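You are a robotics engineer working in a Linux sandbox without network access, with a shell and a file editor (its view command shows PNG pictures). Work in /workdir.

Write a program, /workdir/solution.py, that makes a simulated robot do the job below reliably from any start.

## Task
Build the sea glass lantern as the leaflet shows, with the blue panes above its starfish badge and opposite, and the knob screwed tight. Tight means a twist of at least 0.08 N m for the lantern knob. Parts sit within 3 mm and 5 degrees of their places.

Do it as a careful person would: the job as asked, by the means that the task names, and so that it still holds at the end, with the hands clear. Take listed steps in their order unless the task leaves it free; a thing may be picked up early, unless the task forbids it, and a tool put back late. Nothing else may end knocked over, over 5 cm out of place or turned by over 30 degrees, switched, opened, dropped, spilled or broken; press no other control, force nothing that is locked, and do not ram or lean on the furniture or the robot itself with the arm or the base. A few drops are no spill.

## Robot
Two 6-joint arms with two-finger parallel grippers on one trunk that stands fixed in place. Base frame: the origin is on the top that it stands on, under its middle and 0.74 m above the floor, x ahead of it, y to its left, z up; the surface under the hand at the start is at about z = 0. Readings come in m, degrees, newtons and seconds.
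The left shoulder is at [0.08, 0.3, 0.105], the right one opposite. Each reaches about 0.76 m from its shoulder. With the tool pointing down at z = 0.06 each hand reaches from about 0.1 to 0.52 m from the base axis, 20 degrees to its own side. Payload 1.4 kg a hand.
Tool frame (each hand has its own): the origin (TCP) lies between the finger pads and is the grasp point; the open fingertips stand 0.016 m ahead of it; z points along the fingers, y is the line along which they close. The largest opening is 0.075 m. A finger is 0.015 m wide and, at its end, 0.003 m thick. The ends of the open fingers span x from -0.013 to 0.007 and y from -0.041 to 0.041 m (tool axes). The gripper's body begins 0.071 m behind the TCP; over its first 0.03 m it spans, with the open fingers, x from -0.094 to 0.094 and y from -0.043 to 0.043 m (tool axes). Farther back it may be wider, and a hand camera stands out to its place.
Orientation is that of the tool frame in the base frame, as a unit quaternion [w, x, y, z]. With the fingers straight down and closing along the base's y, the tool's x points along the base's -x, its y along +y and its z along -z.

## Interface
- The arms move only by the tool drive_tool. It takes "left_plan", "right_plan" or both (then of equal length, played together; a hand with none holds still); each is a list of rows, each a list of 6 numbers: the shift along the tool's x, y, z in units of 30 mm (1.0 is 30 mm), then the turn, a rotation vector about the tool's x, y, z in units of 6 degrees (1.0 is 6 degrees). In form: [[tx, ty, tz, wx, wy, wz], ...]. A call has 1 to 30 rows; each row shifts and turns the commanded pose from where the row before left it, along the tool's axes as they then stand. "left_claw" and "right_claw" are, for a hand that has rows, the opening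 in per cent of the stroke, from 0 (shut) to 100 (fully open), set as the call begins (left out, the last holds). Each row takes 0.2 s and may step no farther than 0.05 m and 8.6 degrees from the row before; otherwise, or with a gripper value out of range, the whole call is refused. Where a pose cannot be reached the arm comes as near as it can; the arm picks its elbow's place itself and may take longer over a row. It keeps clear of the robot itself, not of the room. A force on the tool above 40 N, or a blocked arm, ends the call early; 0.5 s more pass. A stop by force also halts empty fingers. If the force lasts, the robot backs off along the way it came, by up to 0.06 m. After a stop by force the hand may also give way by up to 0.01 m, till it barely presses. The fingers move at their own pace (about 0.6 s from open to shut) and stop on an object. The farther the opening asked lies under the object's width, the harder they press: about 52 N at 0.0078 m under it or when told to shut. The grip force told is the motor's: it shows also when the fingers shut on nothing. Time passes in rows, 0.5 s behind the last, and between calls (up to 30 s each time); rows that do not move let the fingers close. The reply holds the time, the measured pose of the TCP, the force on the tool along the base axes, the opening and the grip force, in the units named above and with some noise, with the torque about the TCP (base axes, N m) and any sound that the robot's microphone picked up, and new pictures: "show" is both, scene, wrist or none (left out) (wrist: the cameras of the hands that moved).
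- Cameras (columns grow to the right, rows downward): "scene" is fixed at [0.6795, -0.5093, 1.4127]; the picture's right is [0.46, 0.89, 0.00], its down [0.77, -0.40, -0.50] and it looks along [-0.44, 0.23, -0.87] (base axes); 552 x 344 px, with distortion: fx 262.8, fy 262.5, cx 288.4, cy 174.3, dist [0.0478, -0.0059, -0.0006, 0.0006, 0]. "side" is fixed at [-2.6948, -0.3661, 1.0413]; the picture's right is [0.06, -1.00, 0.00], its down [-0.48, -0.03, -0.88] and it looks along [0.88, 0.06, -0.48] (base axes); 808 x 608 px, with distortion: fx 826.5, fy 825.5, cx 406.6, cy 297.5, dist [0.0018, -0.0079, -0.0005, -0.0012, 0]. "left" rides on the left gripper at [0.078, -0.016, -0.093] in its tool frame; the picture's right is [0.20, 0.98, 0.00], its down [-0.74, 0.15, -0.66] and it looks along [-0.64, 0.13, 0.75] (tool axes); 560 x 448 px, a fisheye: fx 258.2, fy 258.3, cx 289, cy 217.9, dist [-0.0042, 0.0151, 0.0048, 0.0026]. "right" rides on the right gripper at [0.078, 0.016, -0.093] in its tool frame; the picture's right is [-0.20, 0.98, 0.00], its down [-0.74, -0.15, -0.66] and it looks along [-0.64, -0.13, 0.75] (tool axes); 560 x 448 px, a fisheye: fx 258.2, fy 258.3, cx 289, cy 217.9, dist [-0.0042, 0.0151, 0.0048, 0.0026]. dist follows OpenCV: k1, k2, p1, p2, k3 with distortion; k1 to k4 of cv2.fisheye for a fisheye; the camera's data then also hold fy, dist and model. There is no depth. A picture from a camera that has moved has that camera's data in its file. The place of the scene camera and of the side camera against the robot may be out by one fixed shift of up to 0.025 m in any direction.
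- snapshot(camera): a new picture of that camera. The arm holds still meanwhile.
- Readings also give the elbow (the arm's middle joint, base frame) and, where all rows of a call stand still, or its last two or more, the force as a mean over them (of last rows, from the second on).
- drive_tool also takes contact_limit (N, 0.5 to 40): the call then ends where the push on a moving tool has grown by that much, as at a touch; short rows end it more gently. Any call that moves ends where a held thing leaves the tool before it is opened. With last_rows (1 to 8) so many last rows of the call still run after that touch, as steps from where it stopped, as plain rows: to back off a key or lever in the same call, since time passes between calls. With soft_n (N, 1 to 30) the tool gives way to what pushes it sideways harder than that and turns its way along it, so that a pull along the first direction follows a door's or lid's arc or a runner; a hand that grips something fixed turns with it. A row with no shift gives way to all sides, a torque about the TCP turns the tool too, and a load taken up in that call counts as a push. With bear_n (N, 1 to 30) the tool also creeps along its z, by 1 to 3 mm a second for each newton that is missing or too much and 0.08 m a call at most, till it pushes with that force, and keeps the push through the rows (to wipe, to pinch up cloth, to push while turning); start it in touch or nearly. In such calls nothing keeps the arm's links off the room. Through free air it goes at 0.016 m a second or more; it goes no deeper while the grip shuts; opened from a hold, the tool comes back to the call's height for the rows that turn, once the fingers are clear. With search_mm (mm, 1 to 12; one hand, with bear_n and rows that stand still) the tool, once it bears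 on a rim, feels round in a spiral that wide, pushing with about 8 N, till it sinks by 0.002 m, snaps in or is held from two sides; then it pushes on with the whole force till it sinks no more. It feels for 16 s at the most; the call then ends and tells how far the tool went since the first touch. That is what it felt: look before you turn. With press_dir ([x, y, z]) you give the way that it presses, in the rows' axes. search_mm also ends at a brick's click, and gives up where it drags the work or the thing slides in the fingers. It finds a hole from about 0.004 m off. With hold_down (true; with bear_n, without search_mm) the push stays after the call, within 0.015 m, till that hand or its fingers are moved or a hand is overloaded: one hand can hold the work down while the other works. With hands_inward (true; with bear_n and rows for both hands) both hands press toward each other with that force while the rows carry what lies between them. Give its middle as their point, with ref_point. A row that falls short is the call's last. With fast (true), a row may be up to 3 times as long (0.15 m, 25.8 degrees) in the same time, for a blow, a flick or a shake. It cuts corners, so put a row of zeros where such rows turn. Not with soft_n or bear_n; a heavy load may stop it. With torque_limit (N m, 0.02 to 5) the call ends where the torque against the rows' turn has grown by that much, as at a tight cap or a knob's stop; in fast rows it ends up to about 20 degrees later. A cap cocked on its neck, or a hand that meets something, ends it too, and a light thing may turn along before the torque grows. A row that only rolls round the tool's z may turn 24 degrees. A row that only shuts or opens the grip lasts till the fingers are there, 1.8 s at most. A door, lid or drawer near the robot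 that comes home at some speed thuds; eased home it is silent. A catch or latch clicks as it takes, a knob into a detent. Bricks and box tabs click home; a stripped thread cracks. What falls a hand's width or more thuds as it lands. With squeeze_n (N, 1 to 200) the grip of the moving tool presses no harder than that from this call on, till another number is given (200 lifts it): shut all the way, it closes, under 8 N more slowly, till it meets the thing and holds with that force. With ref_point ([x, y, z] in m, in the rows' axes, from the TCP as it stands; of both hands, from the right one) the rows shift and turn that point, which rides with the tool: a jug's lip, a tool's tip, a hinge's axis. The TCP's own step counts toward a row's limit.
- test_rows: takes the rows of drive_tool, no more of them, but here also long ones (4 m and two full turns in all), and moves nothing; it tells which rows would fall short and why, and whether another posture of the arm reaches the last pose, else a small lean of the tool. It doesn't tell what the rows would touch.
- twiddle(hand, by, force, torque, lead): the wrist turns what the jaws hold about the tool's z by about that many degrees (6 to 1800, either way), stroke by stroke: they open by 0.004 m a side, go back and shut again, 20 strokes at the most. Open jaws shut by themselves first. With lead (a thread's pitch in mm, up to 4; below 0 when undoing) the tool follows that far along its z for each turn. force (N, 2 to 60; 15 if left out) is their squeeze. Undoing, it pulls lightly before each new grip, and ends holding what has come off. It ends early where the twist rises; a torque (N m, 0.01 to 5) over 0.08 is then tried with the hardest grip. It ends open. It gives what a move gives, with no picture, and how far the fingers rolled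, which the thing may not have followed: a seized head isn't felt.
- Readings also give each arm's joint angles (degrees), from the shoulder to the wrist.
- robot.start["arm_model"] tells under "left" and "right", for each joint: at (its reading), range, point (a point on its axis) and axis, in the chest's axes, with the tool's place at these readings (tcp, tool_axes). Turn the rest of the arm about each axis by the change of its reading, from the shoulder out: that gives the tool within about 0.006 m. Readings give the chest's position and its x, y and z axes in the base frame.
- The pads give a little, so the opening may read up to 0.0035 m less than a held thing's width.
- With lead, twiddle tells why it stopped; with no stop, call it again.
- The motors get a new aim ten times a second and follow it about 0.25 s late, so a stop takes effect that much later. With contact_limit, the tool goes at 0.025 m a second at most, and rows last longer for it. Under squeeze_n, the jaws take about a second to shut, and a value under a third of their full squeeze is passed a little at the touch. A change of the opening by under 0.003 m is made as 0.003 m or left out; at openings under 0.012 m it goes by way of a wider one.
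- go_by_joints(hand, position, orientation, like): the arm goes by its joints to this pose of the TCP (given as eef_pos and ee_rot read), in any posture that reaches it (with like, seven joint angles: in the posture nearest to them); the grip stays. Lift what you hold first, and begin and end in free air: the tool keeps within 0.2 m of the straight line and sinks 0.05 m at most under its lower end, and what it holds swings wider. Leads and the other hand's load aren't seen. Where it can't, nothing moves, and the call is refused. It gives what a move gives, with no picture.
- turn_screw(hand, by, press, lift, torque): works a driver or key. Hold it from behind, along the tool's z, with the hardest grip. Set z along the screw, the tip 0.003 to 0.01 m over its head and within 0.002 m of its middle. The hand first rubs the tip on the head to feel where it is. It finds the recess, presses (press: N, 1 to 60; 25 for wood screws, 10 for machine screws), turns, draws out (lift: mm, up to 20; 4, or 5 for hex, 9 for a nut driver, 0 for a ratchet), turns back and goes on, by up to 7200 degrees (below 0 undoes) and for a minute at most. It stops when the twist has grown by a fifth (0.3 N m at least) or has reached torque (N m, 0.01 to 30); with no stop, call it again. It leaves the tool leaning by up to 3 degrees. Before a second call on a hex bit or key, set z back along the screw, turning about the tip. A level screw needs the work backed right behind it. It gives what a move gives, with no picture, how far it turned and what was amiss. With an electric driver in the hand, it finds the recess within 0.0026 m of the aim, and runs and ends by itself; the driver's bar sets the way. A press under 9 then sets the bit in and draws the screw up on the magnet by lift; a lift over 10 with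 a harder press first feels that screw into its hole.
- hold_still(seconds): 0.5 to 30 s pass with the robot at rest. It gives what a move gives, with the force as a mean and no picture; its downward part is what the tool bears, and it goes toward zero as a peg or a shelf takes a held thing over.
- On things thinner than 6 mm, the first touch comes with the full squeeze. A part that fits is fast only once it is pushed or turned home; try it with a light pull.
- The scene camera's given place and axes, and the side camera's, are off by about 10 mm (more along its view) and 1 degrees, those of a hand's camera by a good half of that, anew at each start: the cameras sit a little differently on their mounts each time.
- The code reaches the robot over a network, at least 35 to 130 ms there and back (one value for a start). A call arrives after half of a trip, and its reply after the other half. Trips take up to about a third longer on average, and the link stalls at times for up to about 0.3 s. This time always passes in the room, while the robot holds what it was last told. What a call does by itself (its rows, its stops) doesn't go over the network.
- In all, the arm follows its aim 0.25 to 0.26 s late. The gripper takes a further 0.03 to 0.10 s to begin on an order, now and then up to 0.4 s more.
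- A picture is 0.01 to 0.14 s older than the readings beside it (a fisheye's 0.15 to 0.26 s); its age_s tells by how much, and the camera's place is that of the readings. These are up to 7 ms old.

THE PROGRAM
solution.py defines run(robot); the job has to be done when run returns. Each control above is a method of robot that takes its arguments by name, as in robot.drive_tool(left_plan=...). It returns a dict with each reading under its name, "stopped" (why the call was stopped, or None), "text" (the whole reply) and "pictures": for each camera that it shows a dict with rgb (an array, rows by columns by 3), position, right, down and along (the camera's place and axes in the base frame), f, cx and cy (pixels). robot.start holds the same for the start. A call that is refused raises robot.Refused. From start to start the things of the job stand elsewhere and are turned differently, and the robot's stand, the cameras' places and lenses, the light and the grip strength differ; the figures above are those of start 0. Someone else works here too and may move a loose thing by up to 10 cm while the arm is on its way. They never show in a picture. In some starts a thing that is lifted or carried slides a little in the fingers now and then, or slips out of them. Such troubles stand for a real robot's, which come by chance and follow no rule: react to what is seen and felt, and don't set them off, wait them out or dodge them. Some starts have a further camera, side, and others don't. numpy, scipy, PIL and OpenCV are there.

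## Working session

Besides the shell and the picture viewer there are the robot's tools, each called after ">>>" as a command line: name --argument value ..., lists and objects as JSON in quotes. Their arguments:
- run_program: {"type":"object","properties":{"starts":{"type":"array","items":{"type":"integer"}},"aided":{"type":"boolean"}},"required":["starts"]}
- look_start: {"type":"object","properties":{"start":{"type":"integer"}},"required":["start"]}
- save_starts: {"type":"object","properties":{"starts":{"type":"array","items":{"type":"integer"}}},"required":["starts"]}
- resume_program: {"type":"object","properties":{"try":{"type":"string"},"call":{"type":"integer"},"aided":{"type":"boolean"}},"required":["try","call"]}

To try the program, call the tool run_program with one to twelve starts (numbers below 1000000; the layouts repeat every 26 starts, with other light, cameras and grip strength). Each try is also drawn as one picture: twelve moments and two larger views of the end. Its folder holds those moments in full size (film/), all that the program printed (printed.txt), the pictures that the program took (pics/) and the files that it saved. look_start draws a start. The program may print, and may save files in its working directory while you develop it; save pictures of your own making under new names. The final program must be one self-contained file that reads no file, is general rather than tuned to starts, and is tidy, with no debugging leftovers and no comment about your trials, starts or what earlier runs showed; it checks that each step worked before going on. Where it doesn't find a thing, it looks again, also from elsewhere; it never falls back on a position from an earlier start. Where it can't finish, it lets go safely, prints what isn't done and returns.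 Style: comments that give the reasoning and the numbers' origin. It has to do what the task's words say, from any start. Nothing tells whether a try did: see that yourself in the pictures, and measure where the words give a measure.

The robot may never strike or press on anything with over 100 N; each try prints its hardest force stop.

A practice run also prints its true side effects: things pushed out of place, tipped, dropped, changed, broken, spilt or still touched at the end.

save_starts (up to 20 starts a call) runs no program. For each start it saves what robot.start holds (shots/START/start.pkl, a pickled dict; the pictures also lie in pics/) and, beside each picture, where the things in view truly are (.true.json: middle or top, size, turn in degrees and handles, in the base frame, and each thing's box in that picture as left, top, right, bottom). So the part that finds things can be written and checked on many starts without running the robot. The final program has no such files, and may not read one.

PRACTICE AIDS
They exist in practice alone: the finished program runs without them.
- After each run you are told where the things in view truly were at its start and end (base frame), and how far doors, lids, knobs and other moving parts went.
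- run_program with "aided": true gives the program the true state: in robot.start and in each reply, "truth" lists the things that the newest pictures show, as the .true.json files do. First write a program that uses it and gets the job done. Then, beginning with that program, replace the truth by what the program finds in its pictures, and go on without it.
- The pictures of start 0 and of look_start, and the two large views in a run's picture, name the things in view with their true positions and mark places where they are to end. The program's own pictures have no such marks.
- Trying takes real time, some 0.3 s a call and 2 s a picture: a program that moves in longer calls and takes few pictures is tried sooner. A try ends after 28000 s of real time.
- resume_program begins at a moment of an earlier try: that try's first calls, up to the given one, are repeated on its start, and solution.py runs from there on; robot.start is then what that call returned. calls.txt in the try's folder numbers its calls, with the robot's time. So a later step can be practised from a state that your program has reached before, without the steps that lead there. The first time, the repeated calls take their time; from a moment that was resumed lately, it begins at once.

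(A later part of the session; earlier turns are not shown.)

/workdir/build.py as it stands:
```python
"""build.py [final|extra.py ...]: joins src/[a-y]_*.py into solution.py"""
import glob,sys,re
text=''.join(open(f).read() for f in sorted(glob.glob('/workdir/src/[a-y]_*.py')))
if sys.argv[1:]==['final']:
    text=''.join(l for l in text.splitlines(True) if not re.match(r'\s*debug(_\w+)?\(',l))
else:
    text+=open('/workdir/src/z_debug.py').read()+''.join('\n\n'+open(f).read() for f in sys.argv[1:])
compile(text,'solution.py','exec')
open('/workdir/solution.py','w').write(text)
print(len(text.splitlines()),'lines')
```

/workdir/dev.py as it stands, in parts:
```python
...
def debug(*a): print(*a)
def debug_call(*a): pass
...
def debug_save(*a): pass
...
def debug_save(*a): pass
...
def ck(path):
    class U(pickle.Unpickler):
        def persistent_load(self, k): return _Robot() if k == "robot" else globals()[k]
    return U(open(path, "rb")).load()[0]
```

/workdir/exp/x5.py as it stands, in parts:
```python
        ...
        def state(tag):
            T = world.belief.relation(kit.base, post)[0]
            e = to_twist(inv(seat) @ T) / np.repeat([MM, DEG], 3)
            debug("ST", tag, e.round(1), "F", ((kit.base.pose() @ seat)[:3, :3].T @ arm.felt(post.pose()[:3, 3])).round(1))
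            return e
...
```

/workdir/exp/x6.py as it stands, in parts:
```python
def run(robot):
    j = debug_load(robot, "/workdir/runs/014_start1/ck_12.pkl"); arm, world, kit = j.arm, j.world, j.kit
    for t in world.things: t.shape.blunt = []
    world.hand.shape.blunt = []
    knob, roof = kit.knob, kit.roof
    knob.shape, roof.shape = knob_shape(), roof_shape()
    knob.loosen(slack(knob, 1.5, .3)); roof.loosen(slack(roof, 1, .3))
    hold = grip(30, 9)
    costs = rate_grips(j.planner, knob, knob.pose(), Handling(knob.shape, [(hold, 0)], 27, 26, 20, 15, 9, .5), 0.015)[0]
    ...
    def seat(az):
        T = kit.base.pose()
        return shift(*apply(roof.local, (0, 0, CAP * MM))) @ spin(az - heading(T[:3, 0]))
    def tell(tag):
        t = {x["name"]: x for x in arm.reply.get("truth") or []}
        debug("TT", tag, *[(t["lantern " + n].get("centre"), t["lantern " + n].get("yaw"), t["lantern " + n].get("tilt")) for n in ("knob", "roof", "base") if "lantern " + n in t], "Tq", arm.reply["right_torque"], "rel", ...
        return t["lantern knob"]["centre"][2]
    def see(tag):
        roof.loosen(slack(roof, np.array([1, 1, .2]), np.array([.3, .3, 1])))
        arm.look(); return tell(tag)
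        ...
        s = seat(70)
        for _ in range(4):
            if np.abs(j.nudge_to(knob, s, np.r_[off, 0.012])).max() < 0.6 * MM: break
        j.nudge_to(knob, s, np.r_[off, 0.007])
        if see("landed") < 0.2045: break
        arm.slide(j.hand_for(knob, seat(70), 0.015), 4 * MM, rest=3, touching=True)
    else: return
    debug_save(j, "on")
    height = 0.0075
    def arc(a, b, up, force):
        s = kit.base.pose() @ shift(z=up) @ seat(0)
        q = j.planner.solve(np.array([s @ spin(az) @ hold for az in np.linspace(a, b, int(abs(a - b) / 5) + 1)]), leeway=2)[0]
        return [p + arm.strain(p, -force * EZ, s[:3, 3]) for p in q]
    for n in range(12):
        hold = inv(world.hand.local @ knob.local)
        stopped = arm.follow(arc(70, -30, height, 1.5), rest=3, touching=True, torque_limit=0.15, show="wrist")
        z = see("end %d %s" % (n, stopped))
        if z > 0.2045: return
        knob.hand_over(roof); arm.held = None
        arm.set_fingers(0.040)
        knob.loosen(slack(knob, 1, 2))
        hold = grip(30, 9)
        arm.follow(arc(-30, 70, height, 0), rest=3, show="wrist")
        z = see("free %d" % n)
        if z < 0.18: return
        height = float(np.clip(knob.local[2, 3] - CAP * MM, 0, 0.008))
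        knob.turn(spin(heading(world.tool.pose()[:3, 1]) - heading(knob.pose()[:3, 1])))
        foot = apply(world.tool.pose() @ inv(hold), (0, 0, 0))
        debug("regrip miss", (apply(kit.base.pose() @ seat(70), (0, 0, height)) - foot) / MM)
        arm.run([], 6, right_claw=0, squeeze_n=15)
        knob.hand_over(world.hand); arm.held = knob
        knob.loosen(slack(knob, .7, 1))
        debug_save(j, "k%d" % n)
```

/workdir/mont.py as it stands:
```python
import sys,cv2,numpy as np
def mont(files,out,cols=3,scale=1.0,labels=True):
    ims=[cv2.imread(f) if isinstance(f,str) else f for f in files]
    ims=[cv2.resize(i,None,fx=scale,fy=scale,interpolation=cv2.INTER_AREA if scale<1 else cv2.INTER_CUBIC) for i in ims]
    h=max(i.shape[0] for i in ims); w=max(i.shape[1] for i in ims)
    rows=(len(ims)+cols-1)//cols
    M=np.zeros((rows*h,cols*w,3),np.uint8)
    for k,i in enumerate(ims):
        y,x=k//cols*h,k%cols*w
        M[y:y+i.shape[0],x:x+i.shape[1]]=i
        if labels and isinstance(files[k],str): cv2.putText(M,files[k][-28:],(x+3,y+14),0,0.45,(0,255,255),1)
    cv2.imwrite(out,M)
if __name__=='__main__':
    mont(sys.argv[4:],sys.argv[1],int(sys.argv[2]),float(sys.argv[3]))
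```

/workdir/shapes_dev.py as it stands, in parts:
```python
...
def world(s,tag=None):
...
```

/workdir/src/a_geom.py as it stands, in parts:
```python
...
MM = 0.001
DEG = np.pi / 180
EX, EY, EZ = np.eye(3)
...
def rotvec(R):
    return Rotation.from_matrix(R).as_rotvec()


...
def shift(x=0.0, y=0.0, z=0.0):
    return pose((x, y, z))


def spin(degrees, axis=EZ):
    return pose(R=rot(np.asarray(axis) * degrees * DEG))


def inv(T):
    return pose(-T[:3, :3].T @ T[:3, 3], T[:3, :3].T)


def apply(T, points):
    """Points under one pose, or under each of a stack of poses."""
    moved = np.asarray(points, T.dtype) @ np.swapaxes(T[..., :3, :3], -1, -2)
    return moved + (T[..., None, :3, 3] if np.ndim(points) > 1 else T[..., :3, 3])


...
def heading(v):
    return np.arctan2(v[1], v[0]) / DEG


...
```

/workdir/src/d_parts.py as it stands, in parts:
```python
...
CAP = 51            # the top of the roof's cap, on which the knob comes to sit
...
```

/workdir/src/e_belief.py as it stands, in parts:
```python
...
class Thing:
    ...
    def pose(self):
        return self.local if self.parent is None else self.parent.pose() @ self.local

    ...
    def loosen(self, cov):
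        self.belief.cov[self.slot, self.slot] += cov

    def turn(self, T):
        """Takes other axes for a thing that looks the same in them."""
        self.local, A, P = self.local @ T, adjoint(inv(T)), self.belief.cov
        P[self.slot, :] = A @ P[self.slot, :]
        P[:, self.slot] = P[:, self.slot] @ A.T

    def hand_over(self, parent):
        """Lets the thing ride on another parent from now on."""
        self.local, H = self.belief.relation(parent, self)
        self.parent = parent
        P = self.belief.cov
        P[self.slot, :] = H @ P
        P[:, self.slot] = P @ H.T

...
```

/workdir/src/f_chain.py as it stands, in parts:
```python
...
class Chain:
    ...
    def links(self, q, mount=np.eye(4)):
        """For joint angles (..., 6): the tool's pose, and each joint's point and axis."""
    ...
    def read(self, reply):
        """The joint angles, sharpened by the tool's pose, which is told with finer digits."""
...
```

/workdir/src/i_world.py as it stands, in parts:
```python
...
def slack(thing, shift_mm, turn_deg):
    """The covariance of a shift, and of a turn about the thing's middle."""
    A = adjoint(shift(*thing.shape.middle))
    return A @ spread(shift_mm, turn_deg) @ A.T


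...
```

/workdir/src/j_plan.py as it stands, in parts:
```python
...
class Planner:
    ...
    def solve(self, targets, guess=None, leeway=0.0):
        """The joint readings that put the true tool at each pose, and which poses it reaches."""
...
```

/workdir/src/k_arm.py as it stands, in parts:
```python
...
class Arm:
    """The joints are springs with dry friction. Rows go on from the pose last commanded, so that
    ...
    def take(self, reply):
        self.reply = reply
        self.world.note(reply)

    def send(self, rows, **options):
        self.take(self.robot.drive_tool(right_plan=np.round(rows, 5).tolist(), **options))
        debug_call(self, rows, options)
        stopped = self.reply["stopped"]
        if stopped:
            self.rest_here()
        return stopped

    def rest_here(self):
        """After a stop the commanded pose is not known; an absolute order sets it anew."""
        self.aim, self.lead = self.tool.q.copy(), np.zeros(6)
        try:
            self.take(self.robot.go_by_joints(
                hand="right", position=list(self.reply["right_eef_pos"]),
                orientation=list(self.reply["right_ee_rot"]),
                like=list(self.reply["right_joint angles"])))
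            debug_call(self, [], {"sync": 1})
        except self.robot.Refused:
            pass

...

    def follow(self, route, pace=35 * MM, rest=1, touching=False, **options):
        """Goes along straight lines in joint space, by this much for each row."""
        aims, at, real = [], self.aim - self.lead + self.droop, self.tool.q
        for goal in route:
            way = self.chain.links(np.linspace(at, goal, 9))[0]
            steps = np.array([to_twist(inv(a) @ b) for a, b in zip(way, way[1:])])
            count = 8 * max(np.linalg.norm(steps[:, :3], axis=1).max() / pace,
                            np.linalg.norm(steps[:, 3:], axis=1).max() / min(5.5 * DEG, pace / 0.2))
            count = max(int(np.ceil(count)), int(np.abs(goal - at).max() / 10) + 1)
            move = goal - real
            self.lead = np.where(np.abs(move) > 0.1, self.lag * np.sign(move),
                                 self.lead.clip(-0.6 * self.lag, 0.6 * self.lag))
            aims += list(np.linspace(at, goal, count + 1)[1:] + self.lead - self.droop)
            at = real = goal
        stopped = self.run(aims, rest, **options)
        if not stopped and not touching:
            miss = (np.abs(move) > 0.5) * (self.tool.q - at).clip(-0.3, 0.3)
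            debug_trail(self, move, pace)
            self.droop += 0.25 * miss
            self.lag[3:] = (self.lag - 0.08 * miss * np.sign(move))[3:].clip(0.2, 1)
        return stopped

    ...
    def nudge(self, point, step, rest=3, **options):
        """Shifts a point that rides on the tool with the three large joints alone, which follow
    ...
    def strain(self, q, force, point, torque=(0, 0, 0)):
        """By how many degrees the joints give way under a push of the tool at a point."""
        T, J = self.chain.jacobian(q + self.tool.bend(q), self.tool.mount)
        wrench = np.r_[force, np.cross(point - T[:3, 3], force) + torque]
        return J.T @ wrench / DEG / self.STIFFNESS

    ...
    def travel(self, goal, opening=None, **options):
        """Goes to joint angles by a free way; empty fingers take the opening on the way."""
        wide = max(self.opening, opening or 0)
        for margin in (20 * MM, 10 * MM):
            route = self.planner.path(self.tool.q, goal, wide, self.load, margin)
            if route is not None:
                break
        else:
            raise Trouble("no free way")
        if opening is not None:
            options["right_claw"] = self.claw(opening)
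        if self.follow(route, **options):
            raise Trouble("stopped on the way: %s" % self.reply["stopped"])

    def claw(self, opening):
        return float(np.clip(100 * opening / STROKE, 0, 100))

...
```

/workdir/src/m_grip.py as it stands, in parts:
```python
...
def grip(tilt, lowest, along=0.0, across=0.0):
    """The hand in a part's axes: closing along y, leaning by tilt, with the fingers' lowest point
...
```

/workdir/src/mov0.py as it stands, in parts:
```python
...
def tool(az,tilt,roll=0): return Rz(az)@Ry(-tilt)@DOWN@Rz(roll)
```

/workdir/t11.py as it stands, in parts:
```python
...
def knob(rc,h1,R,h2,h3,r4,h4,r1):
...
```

```bash
cd /workdir; grep -E "^(TT|TRIAL|regrip|CHECK)|torque_" runs/018_start1/log.txt | tr -s ' ' | tr -d '[],' | cut -c1-230
```

```text
TT landed (0.397 -0.174 0.203 66.0 0) (0.397 -0.174 0.159 -45.0 0) (0.398 -0.175 0.019 -45.0 0) Tq 0.04 -0.01 0.0 rel  0.4 0.2 7.6 1. 0.6 24.6 roof  -0.6 -0.3 129.3 -0.1 0.1 90. 
CHECKPOINT on call 228
 #229 t568 rows 24 torque_=0.1 F -3. -3. -3. w 26.7/16 dq -0.2 -0.3 0.2 -1.1 -0.6 -1.  
TT end 0 None (0.397 -0.174 0.202 -34.0 0) (0.397 -0.174 0.159 -46.0 0) (0.398 -0.175 0.019 -45.0 0) Tq 0.01 0.03 0.06 rel  0. -0.5 7.3 0.4 -0.2 -74.4 roof  -1.5 0.4 129.1 -0.1 0. 89.2
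TT free 0 (0.397 -0.174 0.202 -34.0 0) (0.397 -0.174 0.159 -46.0 0) (0.398 -0.175 0.019 -45.0 0) Tq -0.06 -0.04 -0.05 rel  -0.1 -0.1 7.7 0.7 0.3 -74.3 roof  -0.8 0.1 129.2 -0.1 -0. 89.2
regrip miss -0.6 -2.3 -0.84
CHECKPOINT k0 call 232
 #233 t585 rows 24 torque_=0.1 F  1. -0. 0. w 26.9/11 dq -0. 0. -0.3 -0.4 -0.5 -0.3 
TT end 1 None (0.397 -0.174 0.202 -134.0 0) (0.397 -0.174 0.16 -47.0 0) (0.398 -0.175 0.019 -45.0 0) Tq 0.04 -0.05 0.07 rel  0.1 -0.4 7. 0.1 -0.9 -73.6 roof  -1.3 0.2 129.1 -0.1 0. 88. 
TT free 1 (0.398 -0.174 0.202 -133.0 0) (0.398 -0.174 0.159 -47.0 0) (0.398 -0.175 0.019 -45.0 0) Tq 0.0 -0.04 -0.06 rel  0.1 0.1 7.5 1.2 -0.5 -73.6 roof  -0.4 0. 129.2 0. 0. 88.3
regrip miss  0.34 -1.93 -1.92
CHECKPOINT k1 call 236
 #237 t601 rows 24 torque_=0.1 F -3. -3. -0. w 26.9/10 dq -0.2 -0.1 -0.2 -0.3 -0.7 -0.5 
TT end 2 None (0.397 -0.174 0.204 126.0 1) (0.397 -0.174 0.162 -47.0 1) (0.398 -0.175 0.019 -45.0 0) Tq 0.06 0.0 0.1 rel  0.2 -0.7 6.6 0.2 -0.9 -73.8 roof  -0.5 0.1 129.8 -0.6 -0.2 88.1
TT free 2 (0.398 -0.175 0.202 127.0 0) (0.398 -0.175 0.159 -46.0 0) (0.398 -0.175 0.019 -45.0 0) Tq -0.07 -0.02 -0.05 rel  0.6 -0.1 6.5 1. -0. -73.8 roof  0.1 -0.4 129.6 -0.2 -0.1 88.5
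regrip miss -0.08 -2.18 -4.03
CHECKPOINT k2 call 240
 #241 t618 rows 24 torque_=0.1 F -3. -3. -0. w 26.7/10 dq  0.1 -0.1 -0.2 -0.6 -0.2 -0.6 
TT end 3 None (0.397 -0.174 0.202 27.0 0) (0.397 -0.174 0.159 -47.0 0) (0.398 -0.175 0.019 -45.0 0) Tq 0.06 0.03 0.09 rel  0.1 -0.6 6.5 -0.1 -1.2 -73.4 roof  -0.8 -0. 129.4 -0.2 -0.1 88. 
TT free 3 (0.398 -0.174 0.202 27.0 0) (0.398 -0.174 0.159 -47.0 0) (0.398 -0.175 0.019 -45.0 0) Tq -0.04 0.0 -0.05 rel  0.1 -0. 6.9 1. -0.6 -73.4 roof  -0.2 -0.2 129.4 -0.1 -0. 88.4
regrip miss -0.09 -2.42 -1.39
CHECKPOINT k3 call 244
 #245 t635 rows 24 torque_=0.1 F -4. -3. -0. w 26.9/10 dq -0.1 -0.1 -0.3 -0.4 -0.6 -0.8 
TT end 4 None (0.398 -0.174 0.201 -73.0 0) (0.398 -0.174 0.159 -47.0 0) (0.398 -0.175 0.019 -45.0 0) Tq 0.06 -0.01 0.05 rel  0. -0. 6.4 0.3 -0.7 -73.4 roof  -0.8 0.2 129.3 0. -0.1 88.2
TT free 4 (0.398 -0.174 0.201 -72.0 0) (0.398 -0.174 0.159 -47.0 0) (0.398 -0.175 0.019 -45.0 0) Tq -0.05 -0.01 -0.03 rel  0.3 0.1 6.5 1. -0.4 -73.4 roof  -0.1 -0.2 129.2 0.1 -0. 88.4
regrip miss -0.58 -2.17 -2.03
CHECKPOINT k4 call 248
 #249 t651 rows 24 torque_=0.1 F -2. -2. 0. w 26.9/11 dq -0.2 0.1 -0.6 -0.2 -0.7 -0.8 
TT end 5 None (0.397 -0.175 0.202 -172.0 0) (0.397 -0.174 0.16 -47.0 0) (0.398 -0.175 0.019 -45.0 0) Tq 0.04 0.01 0.09 rel  0.1 -0.5 5.9 0.4 -0.6 -73.  roof  -0.8 -0.2 129.3 0.1 -0.1 87.9
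TT free 5 (0.397 -0.175 0.201 -171.0 0) (0.397 -0.175 0.159 -46.0 0) (0.398 -0.175 0.019 -45.0 0) Tq -0.03 0.0 -0.06 rel  0.1 0. 6.3 0.9 -0.5 -73.  roof  -0.2 -0.6 129.2 0. -0. 88.6
regrip miss  0.14 -2.16 -2.02
CHECKPOINT k5 call 252
 #253 t669 rows 24 torque_=0.1 F -2. -2. 0. w 26.9/10 dq -0.2 0.2 -0.7 -0.2 -0.8 -0.8 
TT end 6 None (0.397 -0.175 0.202 89.0 1) (0.398 -0.175 0.161 -47.0 1) (0.398 -0.175 0.019 -45.0 0) Tq 0.06 0.01 0.1 rel  0.1 -0.6 5.4 0.4 -0.5 -73.4 roof  -0.2 -0.2 129.6 -0.2 -0.5 88.2
TT free 6 (0.398 -0.175 0.201 89.0 0) (0.398 -0.175 0.159 -47.0 0) (0.398 -0.175 0.019 -45.0 0) Tq -0.08 -0.04 -0.05 rel  0.3 0. 5.8 0.5 -0.3 -73.4 roof  0.1 -0.5 129.5 -0. -0.1 88.3
regrip miss -0.22 -0.7 -3.94
CHECKPOINT k6 call 256
 #257 t686 rows 24 torque_=0.1 F  0. -1. -0. w 26.9/10 dq -0.1 0.1 -0.7 -0.3 -0.5 -0.6 
TT end 7 None (0.398 -0.175 0.201 -11.0 0) (0.398 -0.175 0.159 -47.0 0) (0.398 -0.175 0.019 -45.0 0) Tq 0.09 0.01 0.07 rel  0. -0.3 5.5 0.2 -0.3 -73.3 roof  -0.3 -0.3 129.4 -0.1 -0.1 87.8
TT free 7 (0.398 -0.175 0.2 -11.0 0) (0.398 -0.175 0.159 -47.0 0) (0.398 -0.175 0.019 -45.0 0) Tq -0.02 -0.02 -0.06 rel  -0.1 -0.1 5.9 1.1 -0.5 -73.3 roof  0.3 -0.5 129.4 0. -0. 88.1
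regrip miss -0.98 -1.2 -1.92
CHECKPOINT k7 call 260
 #261 t703 rows 24 torque_=0.1 F -3. -2. -0. w 26.7/15 dq -0.3 -0.2 -0.2 -0.5 -0.5 -0.9 
TT end 8 None (0.398 -0.177 0.202 -110.0 1) (0.398 -0.176 0.161 -46.0 1) (0.398 -0.175 0.019 -45.0 0) Tq -0.01 -0.03 0.07 rel  -0.1 -0.5 5.3 0.1 -0.2 -74.3 roof  0.4 -0.3 129.7 0.8 0. 89. 
TT free 8 (0.398 -0.175 0.2 -110.0 0) (0.398 -0.175 0.159 -46.0 0) (0.398 -0.175 0.019 -45.0 0) Tq -0.04 -0.05 -0.03 rel  0.3 0.2 5.4 0.8 -0.7 -74.3 roof  0.9 -0.5 129.5 0.3 0.1 89.3
regrip miss -0.8 0.19 -5.06
CHECKPOINT k8 call 264
 #265 t720 rows 24 torque_=0.1 F -4. -3. -0. w 26.7/10 dq -0.2 0.5 -1.1 0.1 -0.8 -1.1 
TT end 9 None (0.399 -0.176 0.2 150.0 0) (0.399 -0.176 0.16 -47.0 0) (0.398 -0.175 0.019 -45.0 0) Tq 0.12 0.0 0.09 rel  0.1 0.1 5.1 0.1 -0.8 -72.9 roof  0.3 -0.3 129.5 0. 0.1 87.9
TT free 9 (0.398 -0.175 0.2 151.0 0) (0.398 -0.175 0.159 -47.0 0) (0.398 -0.175 0.019 -45.0 0) Tq 0.01 -0.05 -0.03 rel  -0.1 0.1 5.3 0.7 0.3 -72.9 roof  0.4 -0.6 129.4 0. 0. 88.3
regrip miss -2.42 0.22 -2.82
CHECKPOINT k9 call 268
 #269 t738 rows 24 torque_=0.1 F -1. -1. 0. w 26.7/13 dq -0.3 0.4 -1. -0. -1. -1.  
TT end 10 None (0.399 -0.176 0.201 51.0 1) (0.399 -0.176 0.161 -47.0 1) (0.398 -0.175 0.019 -45.0 0) Tq 0.08 0.03 0.08 rel  0.3 0.2 4.9 0.4 -0.3 -73.2 roof  0.8 -0.4 129.8 -0.5 -0. 88.1
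TT free 10 (0.398 -0.175 0.2 52.0 0) (0.398 -0.175 0.159 -46.0 0) (0.398 -0.175 0.019 -45.0 0) Tq -0.05 0.0 -0.06 rel  0.3 -0.1 4.7 0.8 -0.9 -73.2 roof  0.8 -0.4 129.6 -0.1 -0. 88.6
regrip miss -2.49 0.64 -4.8 
CHECKPOINT k10 call 272
 #273 t753 rows 24 torque_=0.1 F -3. -2. -0. w 26.9/10 dq -0.3 0.2 -0.8 -0.3 -0.9 -1.1 
TT end 11 None (0.397 -0.176 0.2 -48.0 1) (0.397 -0.175 0.16 -47.0 1) (0.398 -0.175 0.019 -45.0 0) Tq 0.05 0.0 0.1 rel  0.3 -0.7 4.1 -0.1 -0.4 -72.8 roof  -0.3 -0.6 129.7 0.3 -0.4 87.8
TT free 11 (0.398 -0.175 0.199 -48.0 0) (0.398 -0.175 0.159 -46.0 0) (0.398 -0.175 0.019 -45.0 0) Tq -0.03 -0.03 -0.03 rel  0.4 0.1 4.4 0.6 -0.2 -72.8 roof  0.1 -0.7 129.5 0.1 -0.1 88.5
regrip miss -1.32 -0.67 -3.59
CHECKPOINT k11 call 276
```

```bash
cd /workdir; cat > t14.py <<'E'
exec(open('/workdir/dev.py').read())
j=ck('runs/018_start1/ck_k11.pkl'); ch=j.world.chain
print('droop',j.arm.droop,'lag',j.arm.lag)
d=np.loadtxt('runs/018_start1/state.txt')
for r in d:
    if r[0]>=229 and (r[0]-231)%4==0:
        A,B=ch.links(r[2:8])[0],ch.links(r[8:14])[0]
        print(int(r[0]),(r[2:8]-r[8:14]).round(2),((A[:3,3]-B[:3,3])/MM).round(1),(rotvec(A[:3,:3]@B[:3,:3].T)/DEG).round(2),'F',r[14:17].round())
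d=np.loadtxt('runs/014_start1/state.txt')
e=d[:,2:8]-d[:,8:14]
for k in range(0,len(d)-19,20): print(k,np.median(e[k:k+20],0).round(2),np.median(d[k:k+20,14:17],0).round())
E
python t14.py
```

```text
droop [-0.113  0.45  -0.744  0.388  0.196 -0.256] lag [0.03  0.12  0.09  0.236 0.684 0.595]
231 [ 0.09 -0.12 -0.18 -0.55  0.84  0.75] [ 2.4 -1.   1.4] [-0.49 -0.63 -0.79] F [-2.  0. -1.]
235 [ 0.02 -0.06 -0.38 -0.32  0.78  0.27] [ 2.6 -1.4  1.9] [-0.51 -0.78 -0.43] F [-4.  0. -3.]
239 [ 0.09 -0.15 -0.13 -0.54  0.89  0.72] [ 2.2 -1.2  1.2] [-0.54 -0.62 -0.77] F [-4.  0. -3.]
243 [ 0.15 -0.07 -0.48 -0.4   1.05  0.87] [ 2.6 -1.1  2.2] [-0.64 -0.69 -0.89] F [-4.  0. -3.]
247 [ 0.18 -0.17 -0.33 -0.56  1.03  0.79] [ 2.7 -0.9  2.2] [-0.61 -0.84 -0.79] F [-3.  0. -2.]
251 [-0.16  0.09 -0.59 -0.2   0.5   0.27] [ 3.1 -1.7  2.1] [-0.27 -0.65 -0.54] F [-2.  0. -1.]
255 [ 0.04  0.12 -0.96  0.06  1.08  0.5 ] [ 2.9 -2.   3.1] [-0.76 -0.73 -0.7 ] F [-4.  0. -3.]
259 [-0.11  0.31 -1.18  0.12  0.88  0.4 ] [ 3.8 -2.2  3.2] [-0.6  -0.71 -0.7 ] F [-3.  0. -2.]
263 [-0.11  0.37 -1.4   0.39  1.06  0.37] [ 3.5 -2.8  3.5] [-0.8  -0.65 -0.73] F [-4. -0. -3.]
267 [-0.38  0.4  -1.36  0.36  0.44 -0.04] [ 4.  -2.8  3.7] [-0.29 -0.7  -0.47] F [-2.  1. -2.]
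271 [-0.12  0.55 -1.55  0.43  0.86  0.3 ] [ 4.  -2.3  3.4] [-0.63 -0.58 -0.63] F [-1.  0. -1.]
275 [-0.07  0.53 -1.43  0.29  0.92  0.33] [ 4.2 -2.1  3. ] [-0.68 -0.61 -0.62] F [-4.  0. -3.]
0 [-0.   -0.06 -0.07 -0.06 -0.04  0.03] [ 0. -1. -0.]
20 [-0.01 -0.01 -0.13  0.11 -0.01 -0.11] [-1. -1. -0.]
40 [ 0.01  0.11 -0.51  0.51  0.35  0.34] [-3.  0.  0.]
60 [-0.1   0.15 -0.2   0.12  0.06 -0.02] [0. 0. 0.]
80 [-0.17  0.16 -0.17  0.12 -0.15 -0.1 ] [-2. -1.  1.]
100 [-0.26  0.19 -0.16  0.36  0.14 -0.24] [-0.  1. -1.]
120 [-0.33 -0.24  0.   -0.45  0.4  -0.46] [ 1. -1.  1.]
140 [-0.27 -0.11 -0.05 -0.03 -0.08 -0.77] [ 0. -0.  1.]
160 [-0.22  0.09 -0.11  0.02 -0.08 -0.42] [-0. -0. -0.]
180 [-0.22 -0.02  0.12 -0.21 -0.01 -0.29] [0. 0. 0.]
200 [-0.11  0.02 -0.36  0.26  0.03 -0.22] [-1. -0.  1.]
220 [-0.24 -0.12  0.04 -0.15 -0.06 -0.21] [-1. -0. -0.]
240 [-0.28 -0.21  0.08 -0.12 -0.05 -0.19] [-1. -0. -1.]
```

```bash
cd /workdir
python - <<'E'
p='src/k_arm.py'; s=open(p).read()
a=s.index("    def rest_here("); b=s.index("    def run(")
s=s[:a]+'''    def anchor(self):
        """Rows are relative, so the pose commanded drifts off the one kept track of, by some 2 mm
        in 50 calls. An absolute order sets it anew."""
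        T, like = self.chain.links(self.aim)[0], np.array(self.reply["right_joint angles"])
        like[self.chain.used] = self.aim
        x, y, z, w = Rotation.from_matrix(T[:3, :3]).as_quat()
        try:
            self.take(self.robot.go_by_joints(hand="right", position=T[:3, 3].tolist(),
                                              orientation=[w, x, y, z], like=like.tolist()))
            debug_call(self, [], {"sync": 1})
        except self.robot.Refused:
            debug("anchor refused")
            pass

    def relax(self):
        """Commands the pose at which the arm stands, so that it presses on nothing."""
        self.aim, self.lead = self.tool.q.copy(), np.zeros(6)
        self.anchor()

'''+s[b:]
s=s.replace("            self.rest_here()\n","            self.relax()\n")
s=s.replace("        wide = max(self.opening, opening or 0)\n","        self.anchor()\n        wide = max(self.opening, opening or 0)\n")
s=s.replace("def follow(self, route, pace=35 * MM, rest=1, touching=False, **options):","def follow(self, route, pace=35 * MM, rest=1, touching=False, wait=0, **options):")
s=s.replace("aims, at, real = [], self.aim","aims, at, real = [self.aim] * wait, self.aim")
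s=s.replace("min(5.5 * DEG, pace / 0.2)","min(7 * DEG, pace / 0.2)")
open(p,'w').write(s)
s=open('exp/x6.py').read()
a=s.index("    height = 0.0075")
s=s[:a]+'''    height = 0.0075
    arm.droop[:] = 0
    def arc(a, b, up, force):
        s = kit.base.pose() @ shift(z=up) @ seat(0)
        q = j.planner.solve(np.array([s @ spin(az) @ hold for az in np.linspace(a, b, int(abs(a - b) / 6.5) + 2)]), leeway=2)[0]
        return [p + arm.strain(p, -force * EZ, s[:3, 3]) for p in q]
    for n in range(29):
        hold = inv(world.hand.local @ knob.local)
        stopped = arm.follow(arc(70, -35, height, 1.5), rest=2, touching=True, show="wrist")
        z = see("end %d %s" % (n, stopped)) if n > 22 else tell("end %d" % n)
        knob.hand_over(roof); arm.held = None
        knob.loosen(slack(knob, .5, 1))
        hold = grip(30, 9)
        arm.follow(arc(-35, 70, height, 0)[1:], rest=2, wait=2, right_claw=arm.claw(0.042))
        if n % 3 == 0: arm.anchor()
        z = see("free %d" % n)
        height = float(np.clip(knob.local[2, 3] - CAP * MM, 0, 0.008))
        knob.turn(spin(heading(world.tool.pose()[:3, 1]) - heading(knob.pose()[:3, 1])))
        foot = apply(world.tool.pose() @ inv(hold), (0, 0, 0))
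        miss = apply(kit.base.pose() @ seat(70), (0, 0, height)) - foot
        debug("regrip miss", miss / MM)
        if np.abs(miss).max() > 1.5 * MM:
            arm.nudge(foot, miss, rest=1)
        debug_save(j, "k%d" % n)
        arm.run([], 5, right_claw=0, squeeze_n=12)
        knob.hand_over(world.hand); arm.held = knob
        knob.loosen(slack(knob, .7, 1))
'''
open('exp/x6.py','w').write(s)
E
python build.py exp/x6.py; tail -2 runs/018_start1/calls.txt | cut -c1-150
```

```text
2046 lines
275 760.0 s drive_tool
276 762.8 s drive_tool
```

>>> resume_program --try "014_start1" --call 216 --aided true

```text
start 1: the program ran to its end; ended at 968 s after 153 calls; force stops 0; side effects: lantern knob is still touched; picture: runs/019_start1/film.png
truly, at the start (base frame, m): lantern post middle [0.587, -0.454, 0.069], turned -45.0 degrees; lantern post middle [0.626, -0.414, 0.069], turned -45.0 degrees; lantern post middle [0.666, -0.375, 0.069], turned -45.0 degrees; lantern post middle [0.706, -0.335, 0.069], turned -45.0 degrees; blue mosaic pane middle [0.255, 0.122, 0.055], turned -44.0 degrees; green mosaic pane middle [0.138, 0.001, 0.055], turned -44.0 degrees; green mosaic pane middle [0.216, 0.081, 0.055], turned -44.0 degrees; blue mosaic pane middle [0.177, 0.041, 0.055], turned -44.0 degrees; brass candle holder middle [0.213, -0.059, 0.019], turned -44.0 degrees; battery candle middle [0.265, -0.11, 0.037], turned -44.0 degrees; lantern top frame middle [0.322, 0.002, 0.013], turned -44.0 degrees; lantern roof middle [0.576, -0.265, 0.039], turned -45.0 degrees; lantern knob middle [0.5, -0.325, 0.024], turned -1.0 degrees; lantern base middle [0.398, -0.175, 0.019], turned -45.0 degrees; lantern post board middle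 [0.578, -0.327, 0.012], turned -45.0 degrees; lantern pane board middle [0.249, 0.01, 0.011], turned -44.0 degrees
truly, at the end (base frame, m): lantern post middle [0.33, -0.174, 0.075], turned 46.0 degrees; lantern post middle [0.398, -0.243, 0.075], turned 45.0 degrees; lantern post middle [0.399, -0.107, 0.075], turned 45.0 degrees; lantern post middle [0.467, -0.175, 0.075], turned 45.0 degrees; blue mosaic pane middle [0.364, -0.208, 0.079], turned 135.0 degrees; green mosaic pane middle [0.432, -0.209, 0.079], turned -135.0 degrees; green mosaic pane middle [0.365, -0.14, 0.079], turned -136.0 degrees; blue mosaic pane middle [0.513, -0.108, 0.002], turned 45.0 degrees; lantern top frame middle [0.399, -0.175, 0.132], turned 134.0 degrees; lantern roof middle [0.399, -0.175, 0.159], turned -47.0 degrees; lantern knob middle [0.399, -0.175, 0.197], turned 65.0 degrees; lantern base middle [0.398, -0.175, 0.019], turned -45.0 degrees; lantern leaflet middle [0.556, 0.06, 0.133], turned -45.0 degrees; lantern pane board middle [0.25, 0.01, 0.011], turned -44.0 degrees; lantern post board middle [0.58, -0.326, 0.012], turned -45.0 degrees
```

```bash
cd /workdir; grep -E "^regrip" runs/019_start1/log.txt | cut -c12- | tr -d '\n' | tr -s ' '; echo; grep -E "sync|refused" runs/019_start1/log.txt | head -6;  grep -E "^(TT|CHECK)" runs/019_start1/log.txt | tr -s ' ' | tr -d '[],' | cut -c1-230 | tail -27; grep -iE "heard|stopp" runs/019_start1/log.txt
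```

```text
 [ 0.72 -1.66 -0.33] [ 1.61 0.03 -0.64] [-0.15 0.19 -0.28] [ 0.91 0.56 -0.43] [ 0.88 -0.02 -0.01] [ 0.3 0.31 -0.01] [ 0.23 0.95 -0.43] [-0.17 0.21 -0.36] [-0.27 0.55 -0.99] [0.08 0.32 1.35] [ 0.28 -0.49 -0.75] [-0.45 -0.26 -0.57] [-0.43 0.47 -0.59] [0.16 0.32 0.75] [-0.13 -0.01 -0.48] [-0.24 0.72 -0.45] [ 0.04 -0.36 -0.03] [-0.25 0.41 -0.08] [ 0.12 0.25 -0.6 ] [ 0.09 0.37 -0.38] [ 0.04 -0.15 -0.78] [ 0.75 -0.09 -0.21] [-0.02 0.15 0.2 ] [ 2.58 -1.18 -0.28] [ 2.89 -1.76 0.07] [ 1.12 -2.61 0.26] [ 2.37 -2.2 -0.22] [-0.29 -0.32 -0.49] [ 2.29 -3.05 -0.98]
  #217 t533 rows 0 sync=1 F [4. 2. 3.] w 61.5/0 dq [-0.  -0.1  0.2 -0.5  0.6  0.7] 
  #223 t546 rows 0 sync=1 F [ 4. -0. -1.] w 26.7/16 dq [ 0.   0.4 -0.2 -0.  -0.3 -0.6] 
  #239 t580 rows 0 sync=1 F [-0.  2.  0.] w 41.8/0 dq [ 0.1 -0.4  0.3 -0.7  0.5  0.8] 
  #254 t622 rows 0 sync=1 F [-5. -0. -4.] w 41.8/0 dq [ 0.1 -0.1  0.  -0.2  0.7  0.6] 
  #267 t663 rows 0 sync=1 F [-5.  0. -4.] w 42.0/0 dq [ 0.  -0.2  0.2 -0.2  0.7  0.4] 
  #280 t703 rows 0 sync=1 F [4. 2. 2.] w 42.0/0 dq [-0.  -0.1  0.2 -0.3  0.6  0.5] 
TT end 20 (0.397 -0.174 0.197 63.0 0) (0.397 -0.174 0.16 -48.0 0) (0.398 -0.175 0.019 -45.0 0) Tq 0.03 0.04 0.2 rel  1.1 -1.6 2.2 -0.3 -0.3 -78.  roof  0.4 -0.3 129.3 0.1 0.1 88.1
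TT free 20 (0.398 -0.175 0.197 64.0 0) (0.398 -0.175 0.159 -47.0 0) (0.398 -0.175 0.019 -45.0 0) Tq -0.07 0.0 -0.06 rel  0.5 0.1 1.8 0.7 0. -77.9 roof  0.3 -0.5 129.3 0. 0.1 88.2
CHECKPOINT k20 call 328
TT end 21 (0.396 -0.174 0.197 63.0 0) (0.396 -0.174 0.16 -48.0 0) (0.398 -0.175 0.019 -45.0 0) Tq 0.02 -0.04 0.19 rel  1.4 -3.2 1.6 -0.5 -0.6 -78.3 roof  0.3 -0.5 129.3 0. 0.1 88.2
TT free 21 (0.398 -0.175 0.197 65.0 0) (0.398 -0.175 0.159 -47.0 0) (0.398 -0.175 0.019 -45.0 0) Tq -0.01 -0.03 -0.06 rel  0.6 0.1 1.7 0.6 0.6 -78.1 roof  0.5 -0.4 129.3 0.1 0. 88.3
CHECKPOINT k21 call 333
TT end 22 (0.397 -0.174 0.197 63.0 0) (0.397 -0.174 0.16 -48.0 0) (0.398 -0.175 0.019 -45.0 0) Tq 0.05 0.01 0.12 rel  -0. -1. 1.5 -0.4 -0.1 -78.2 roof  0.5 -0.4 129.3 0.1 0. 88.3
TT free 22 (0.398 -0.175 0.197 64.0 0) (0.398 -0.175 0.159 -47.0 0) (0.398 -0.175 0.019 -45.0 0) Tq -0.03 -0.04 -0.05 rel  0. 0. 2.1 0.8 -0. -78.2 roof  0.3 -0.5 129.3 0.1 0.1 88. 
CHECKPOINT k22 call 337
TT end 23 None (0.396 -0.174 0.197 63.0 0) (0.396 -0.174 0.16 -48.0 0) (0.398 -0.175 0.019 -45.0 0) Tq 0.09 -0.03 0.17 rel  0.5 -3.1 0.6 -1. -0.2 -76.5 roof  -1.1 -0.3 129.4 -0.3 0.1 86.6
TT free 23 (0.398 -0.174 0.197 65.0 0) (0.398 -0.174 0.159 -47.0 0) (0.398 -0.175 0.019 -45.0 0) Tq -0.06 -0.04 -0.02 rel  0.5 -0.2 1.6 1.1 1.2 -76.5 roof  0. -0.3 129.3 -0.2 -0. 88.2
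CHECKPOINT k23 call 342
TT end 24 None (0.396 -0.173 0.197 63.0 0) (0.396 -0.174 0.16 -48.0 0) (0.398 -0.175 0.019 -45.0 0) Tq 0.07 -0.01 0.15 rel  0.3 -2.2 0.7 0.4 1. -76.8 roof  -1.5 -0.1 129.3 -0.3 -0.1 86.6
TT free 24 (0.398 -0.175 0.197 65.0 0) (0.398 -0.175 0.159 -47.0 0) (0.398 -0.175 0.019 -45.0 0) Tq -0.08 -0.06 -0.05 rel  0.5 -0.1 1.6 1.1 1. -76.8 roof  0.3 -0.3 129.3 -0.1 -0.1 88.2
CHECKPOINT k24 call 348
TT end 25 None (0.397 -0.173 0.197 63.0 0) (0.397 -0.173 0.16 -48.0 0) (0.398 -0.175 0.019 -45.0 0) Tq 0.07 -0.03 0.18 rel  0.3 -2.3 0.7 -0. 0.2 -76.4 roof  -1.2 0.1 129.3 -0.3 0.1 86.6
TT free 25 (0.398 -0.175 0.197 64.0 0) (0.398 -0.175 0.159 -47.0 0) (0.398 -0.175 0.019 -45.0 0) Tq -0.03 -0.05 -0.02 rel  0.4 -0.2 1.5 1. 0.9 -76.4 roof  0.3 -0.4 129.2 -0.1 -0. 88. 
CHECKPOINT k25 call 353
TT end 26 None (0.396 -0.173 0.197 63.0 0) (0.396 -0.173 0.16 -48.0 0) (0.398 -0.175 0.019 -45.0 0) Tq 0.15 -0.01 0.14 rel  0.3 -2.1 0.8 0.1 0. -76.3 roof  -1.5 -0.1 129.2 -0.5 -0.1 86.5
TT free 26 (0.398 -0.175 0.197 65.0 0) (0.398 -0.175 0.159 -47.0 0) (0.398 -0.175 0.019 -45.0 0) Tq -0.05 -0.04 -0.02 rel  0.6 -0.1 1.6 1.2 0.5 -76.3 roof  0.2 -0.3 129.2 -0.2 -0. 88.3
CHECKPOINT k26 call 358
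TT end 27 None (0.398 -0.175 0.197 63.0 0) (0.398 -0.175 0.16 -48.0 0) (0.398 -0.175 0.019 -45.0 0) Tq 0.05 0.01 0.21 rel  0.1 -0.4 1.7 0.6 -0.6 -75.9 roof  -0.3 -0.3 129.3 -0.1 0. 86.7
TT free 27 (0.398 -0.175 0.197 64.0 0) (0.398 -0.175 0.159 -47.0 0) (0.398 -0.175 0.019 -45.0 0) Tq -0.04 -0.02 -0.06 rel  0.4 0. 1.8 1.4 -0. -75.9 roof  0.3 -0.5 129.3 -0.1 0. 88. 
CHECKPOINT k27 call 363
TT end 28 None (0.396 -0.173 0.197 63.0 0) (0.396 -0.173 0.16 -48.0 0) (0.398 -0.175 0.019 -45.0 0) Tq 0.07 0.01 0.12 rel  0.8 -4.4 0.1 -1.1 -2.1 -76.9 roof  -1.6 -0. 129.3 -0.4 -0. 86.6
TT free 28 (0.398 -0.175 0.197 65.0 0) (0.398 -0.175 0.159 -47.0 0) (0.398 -0.175 0.019 -45.0 0) Tq -0.01 -0.05 -0.03 rel  0.7 -0.5 1.4 0.6 0.2 -76.9 roof  0.3 -0.2 129.3 -0.2 -0.1 88.2
CHECKPOINT k28 call 368
```

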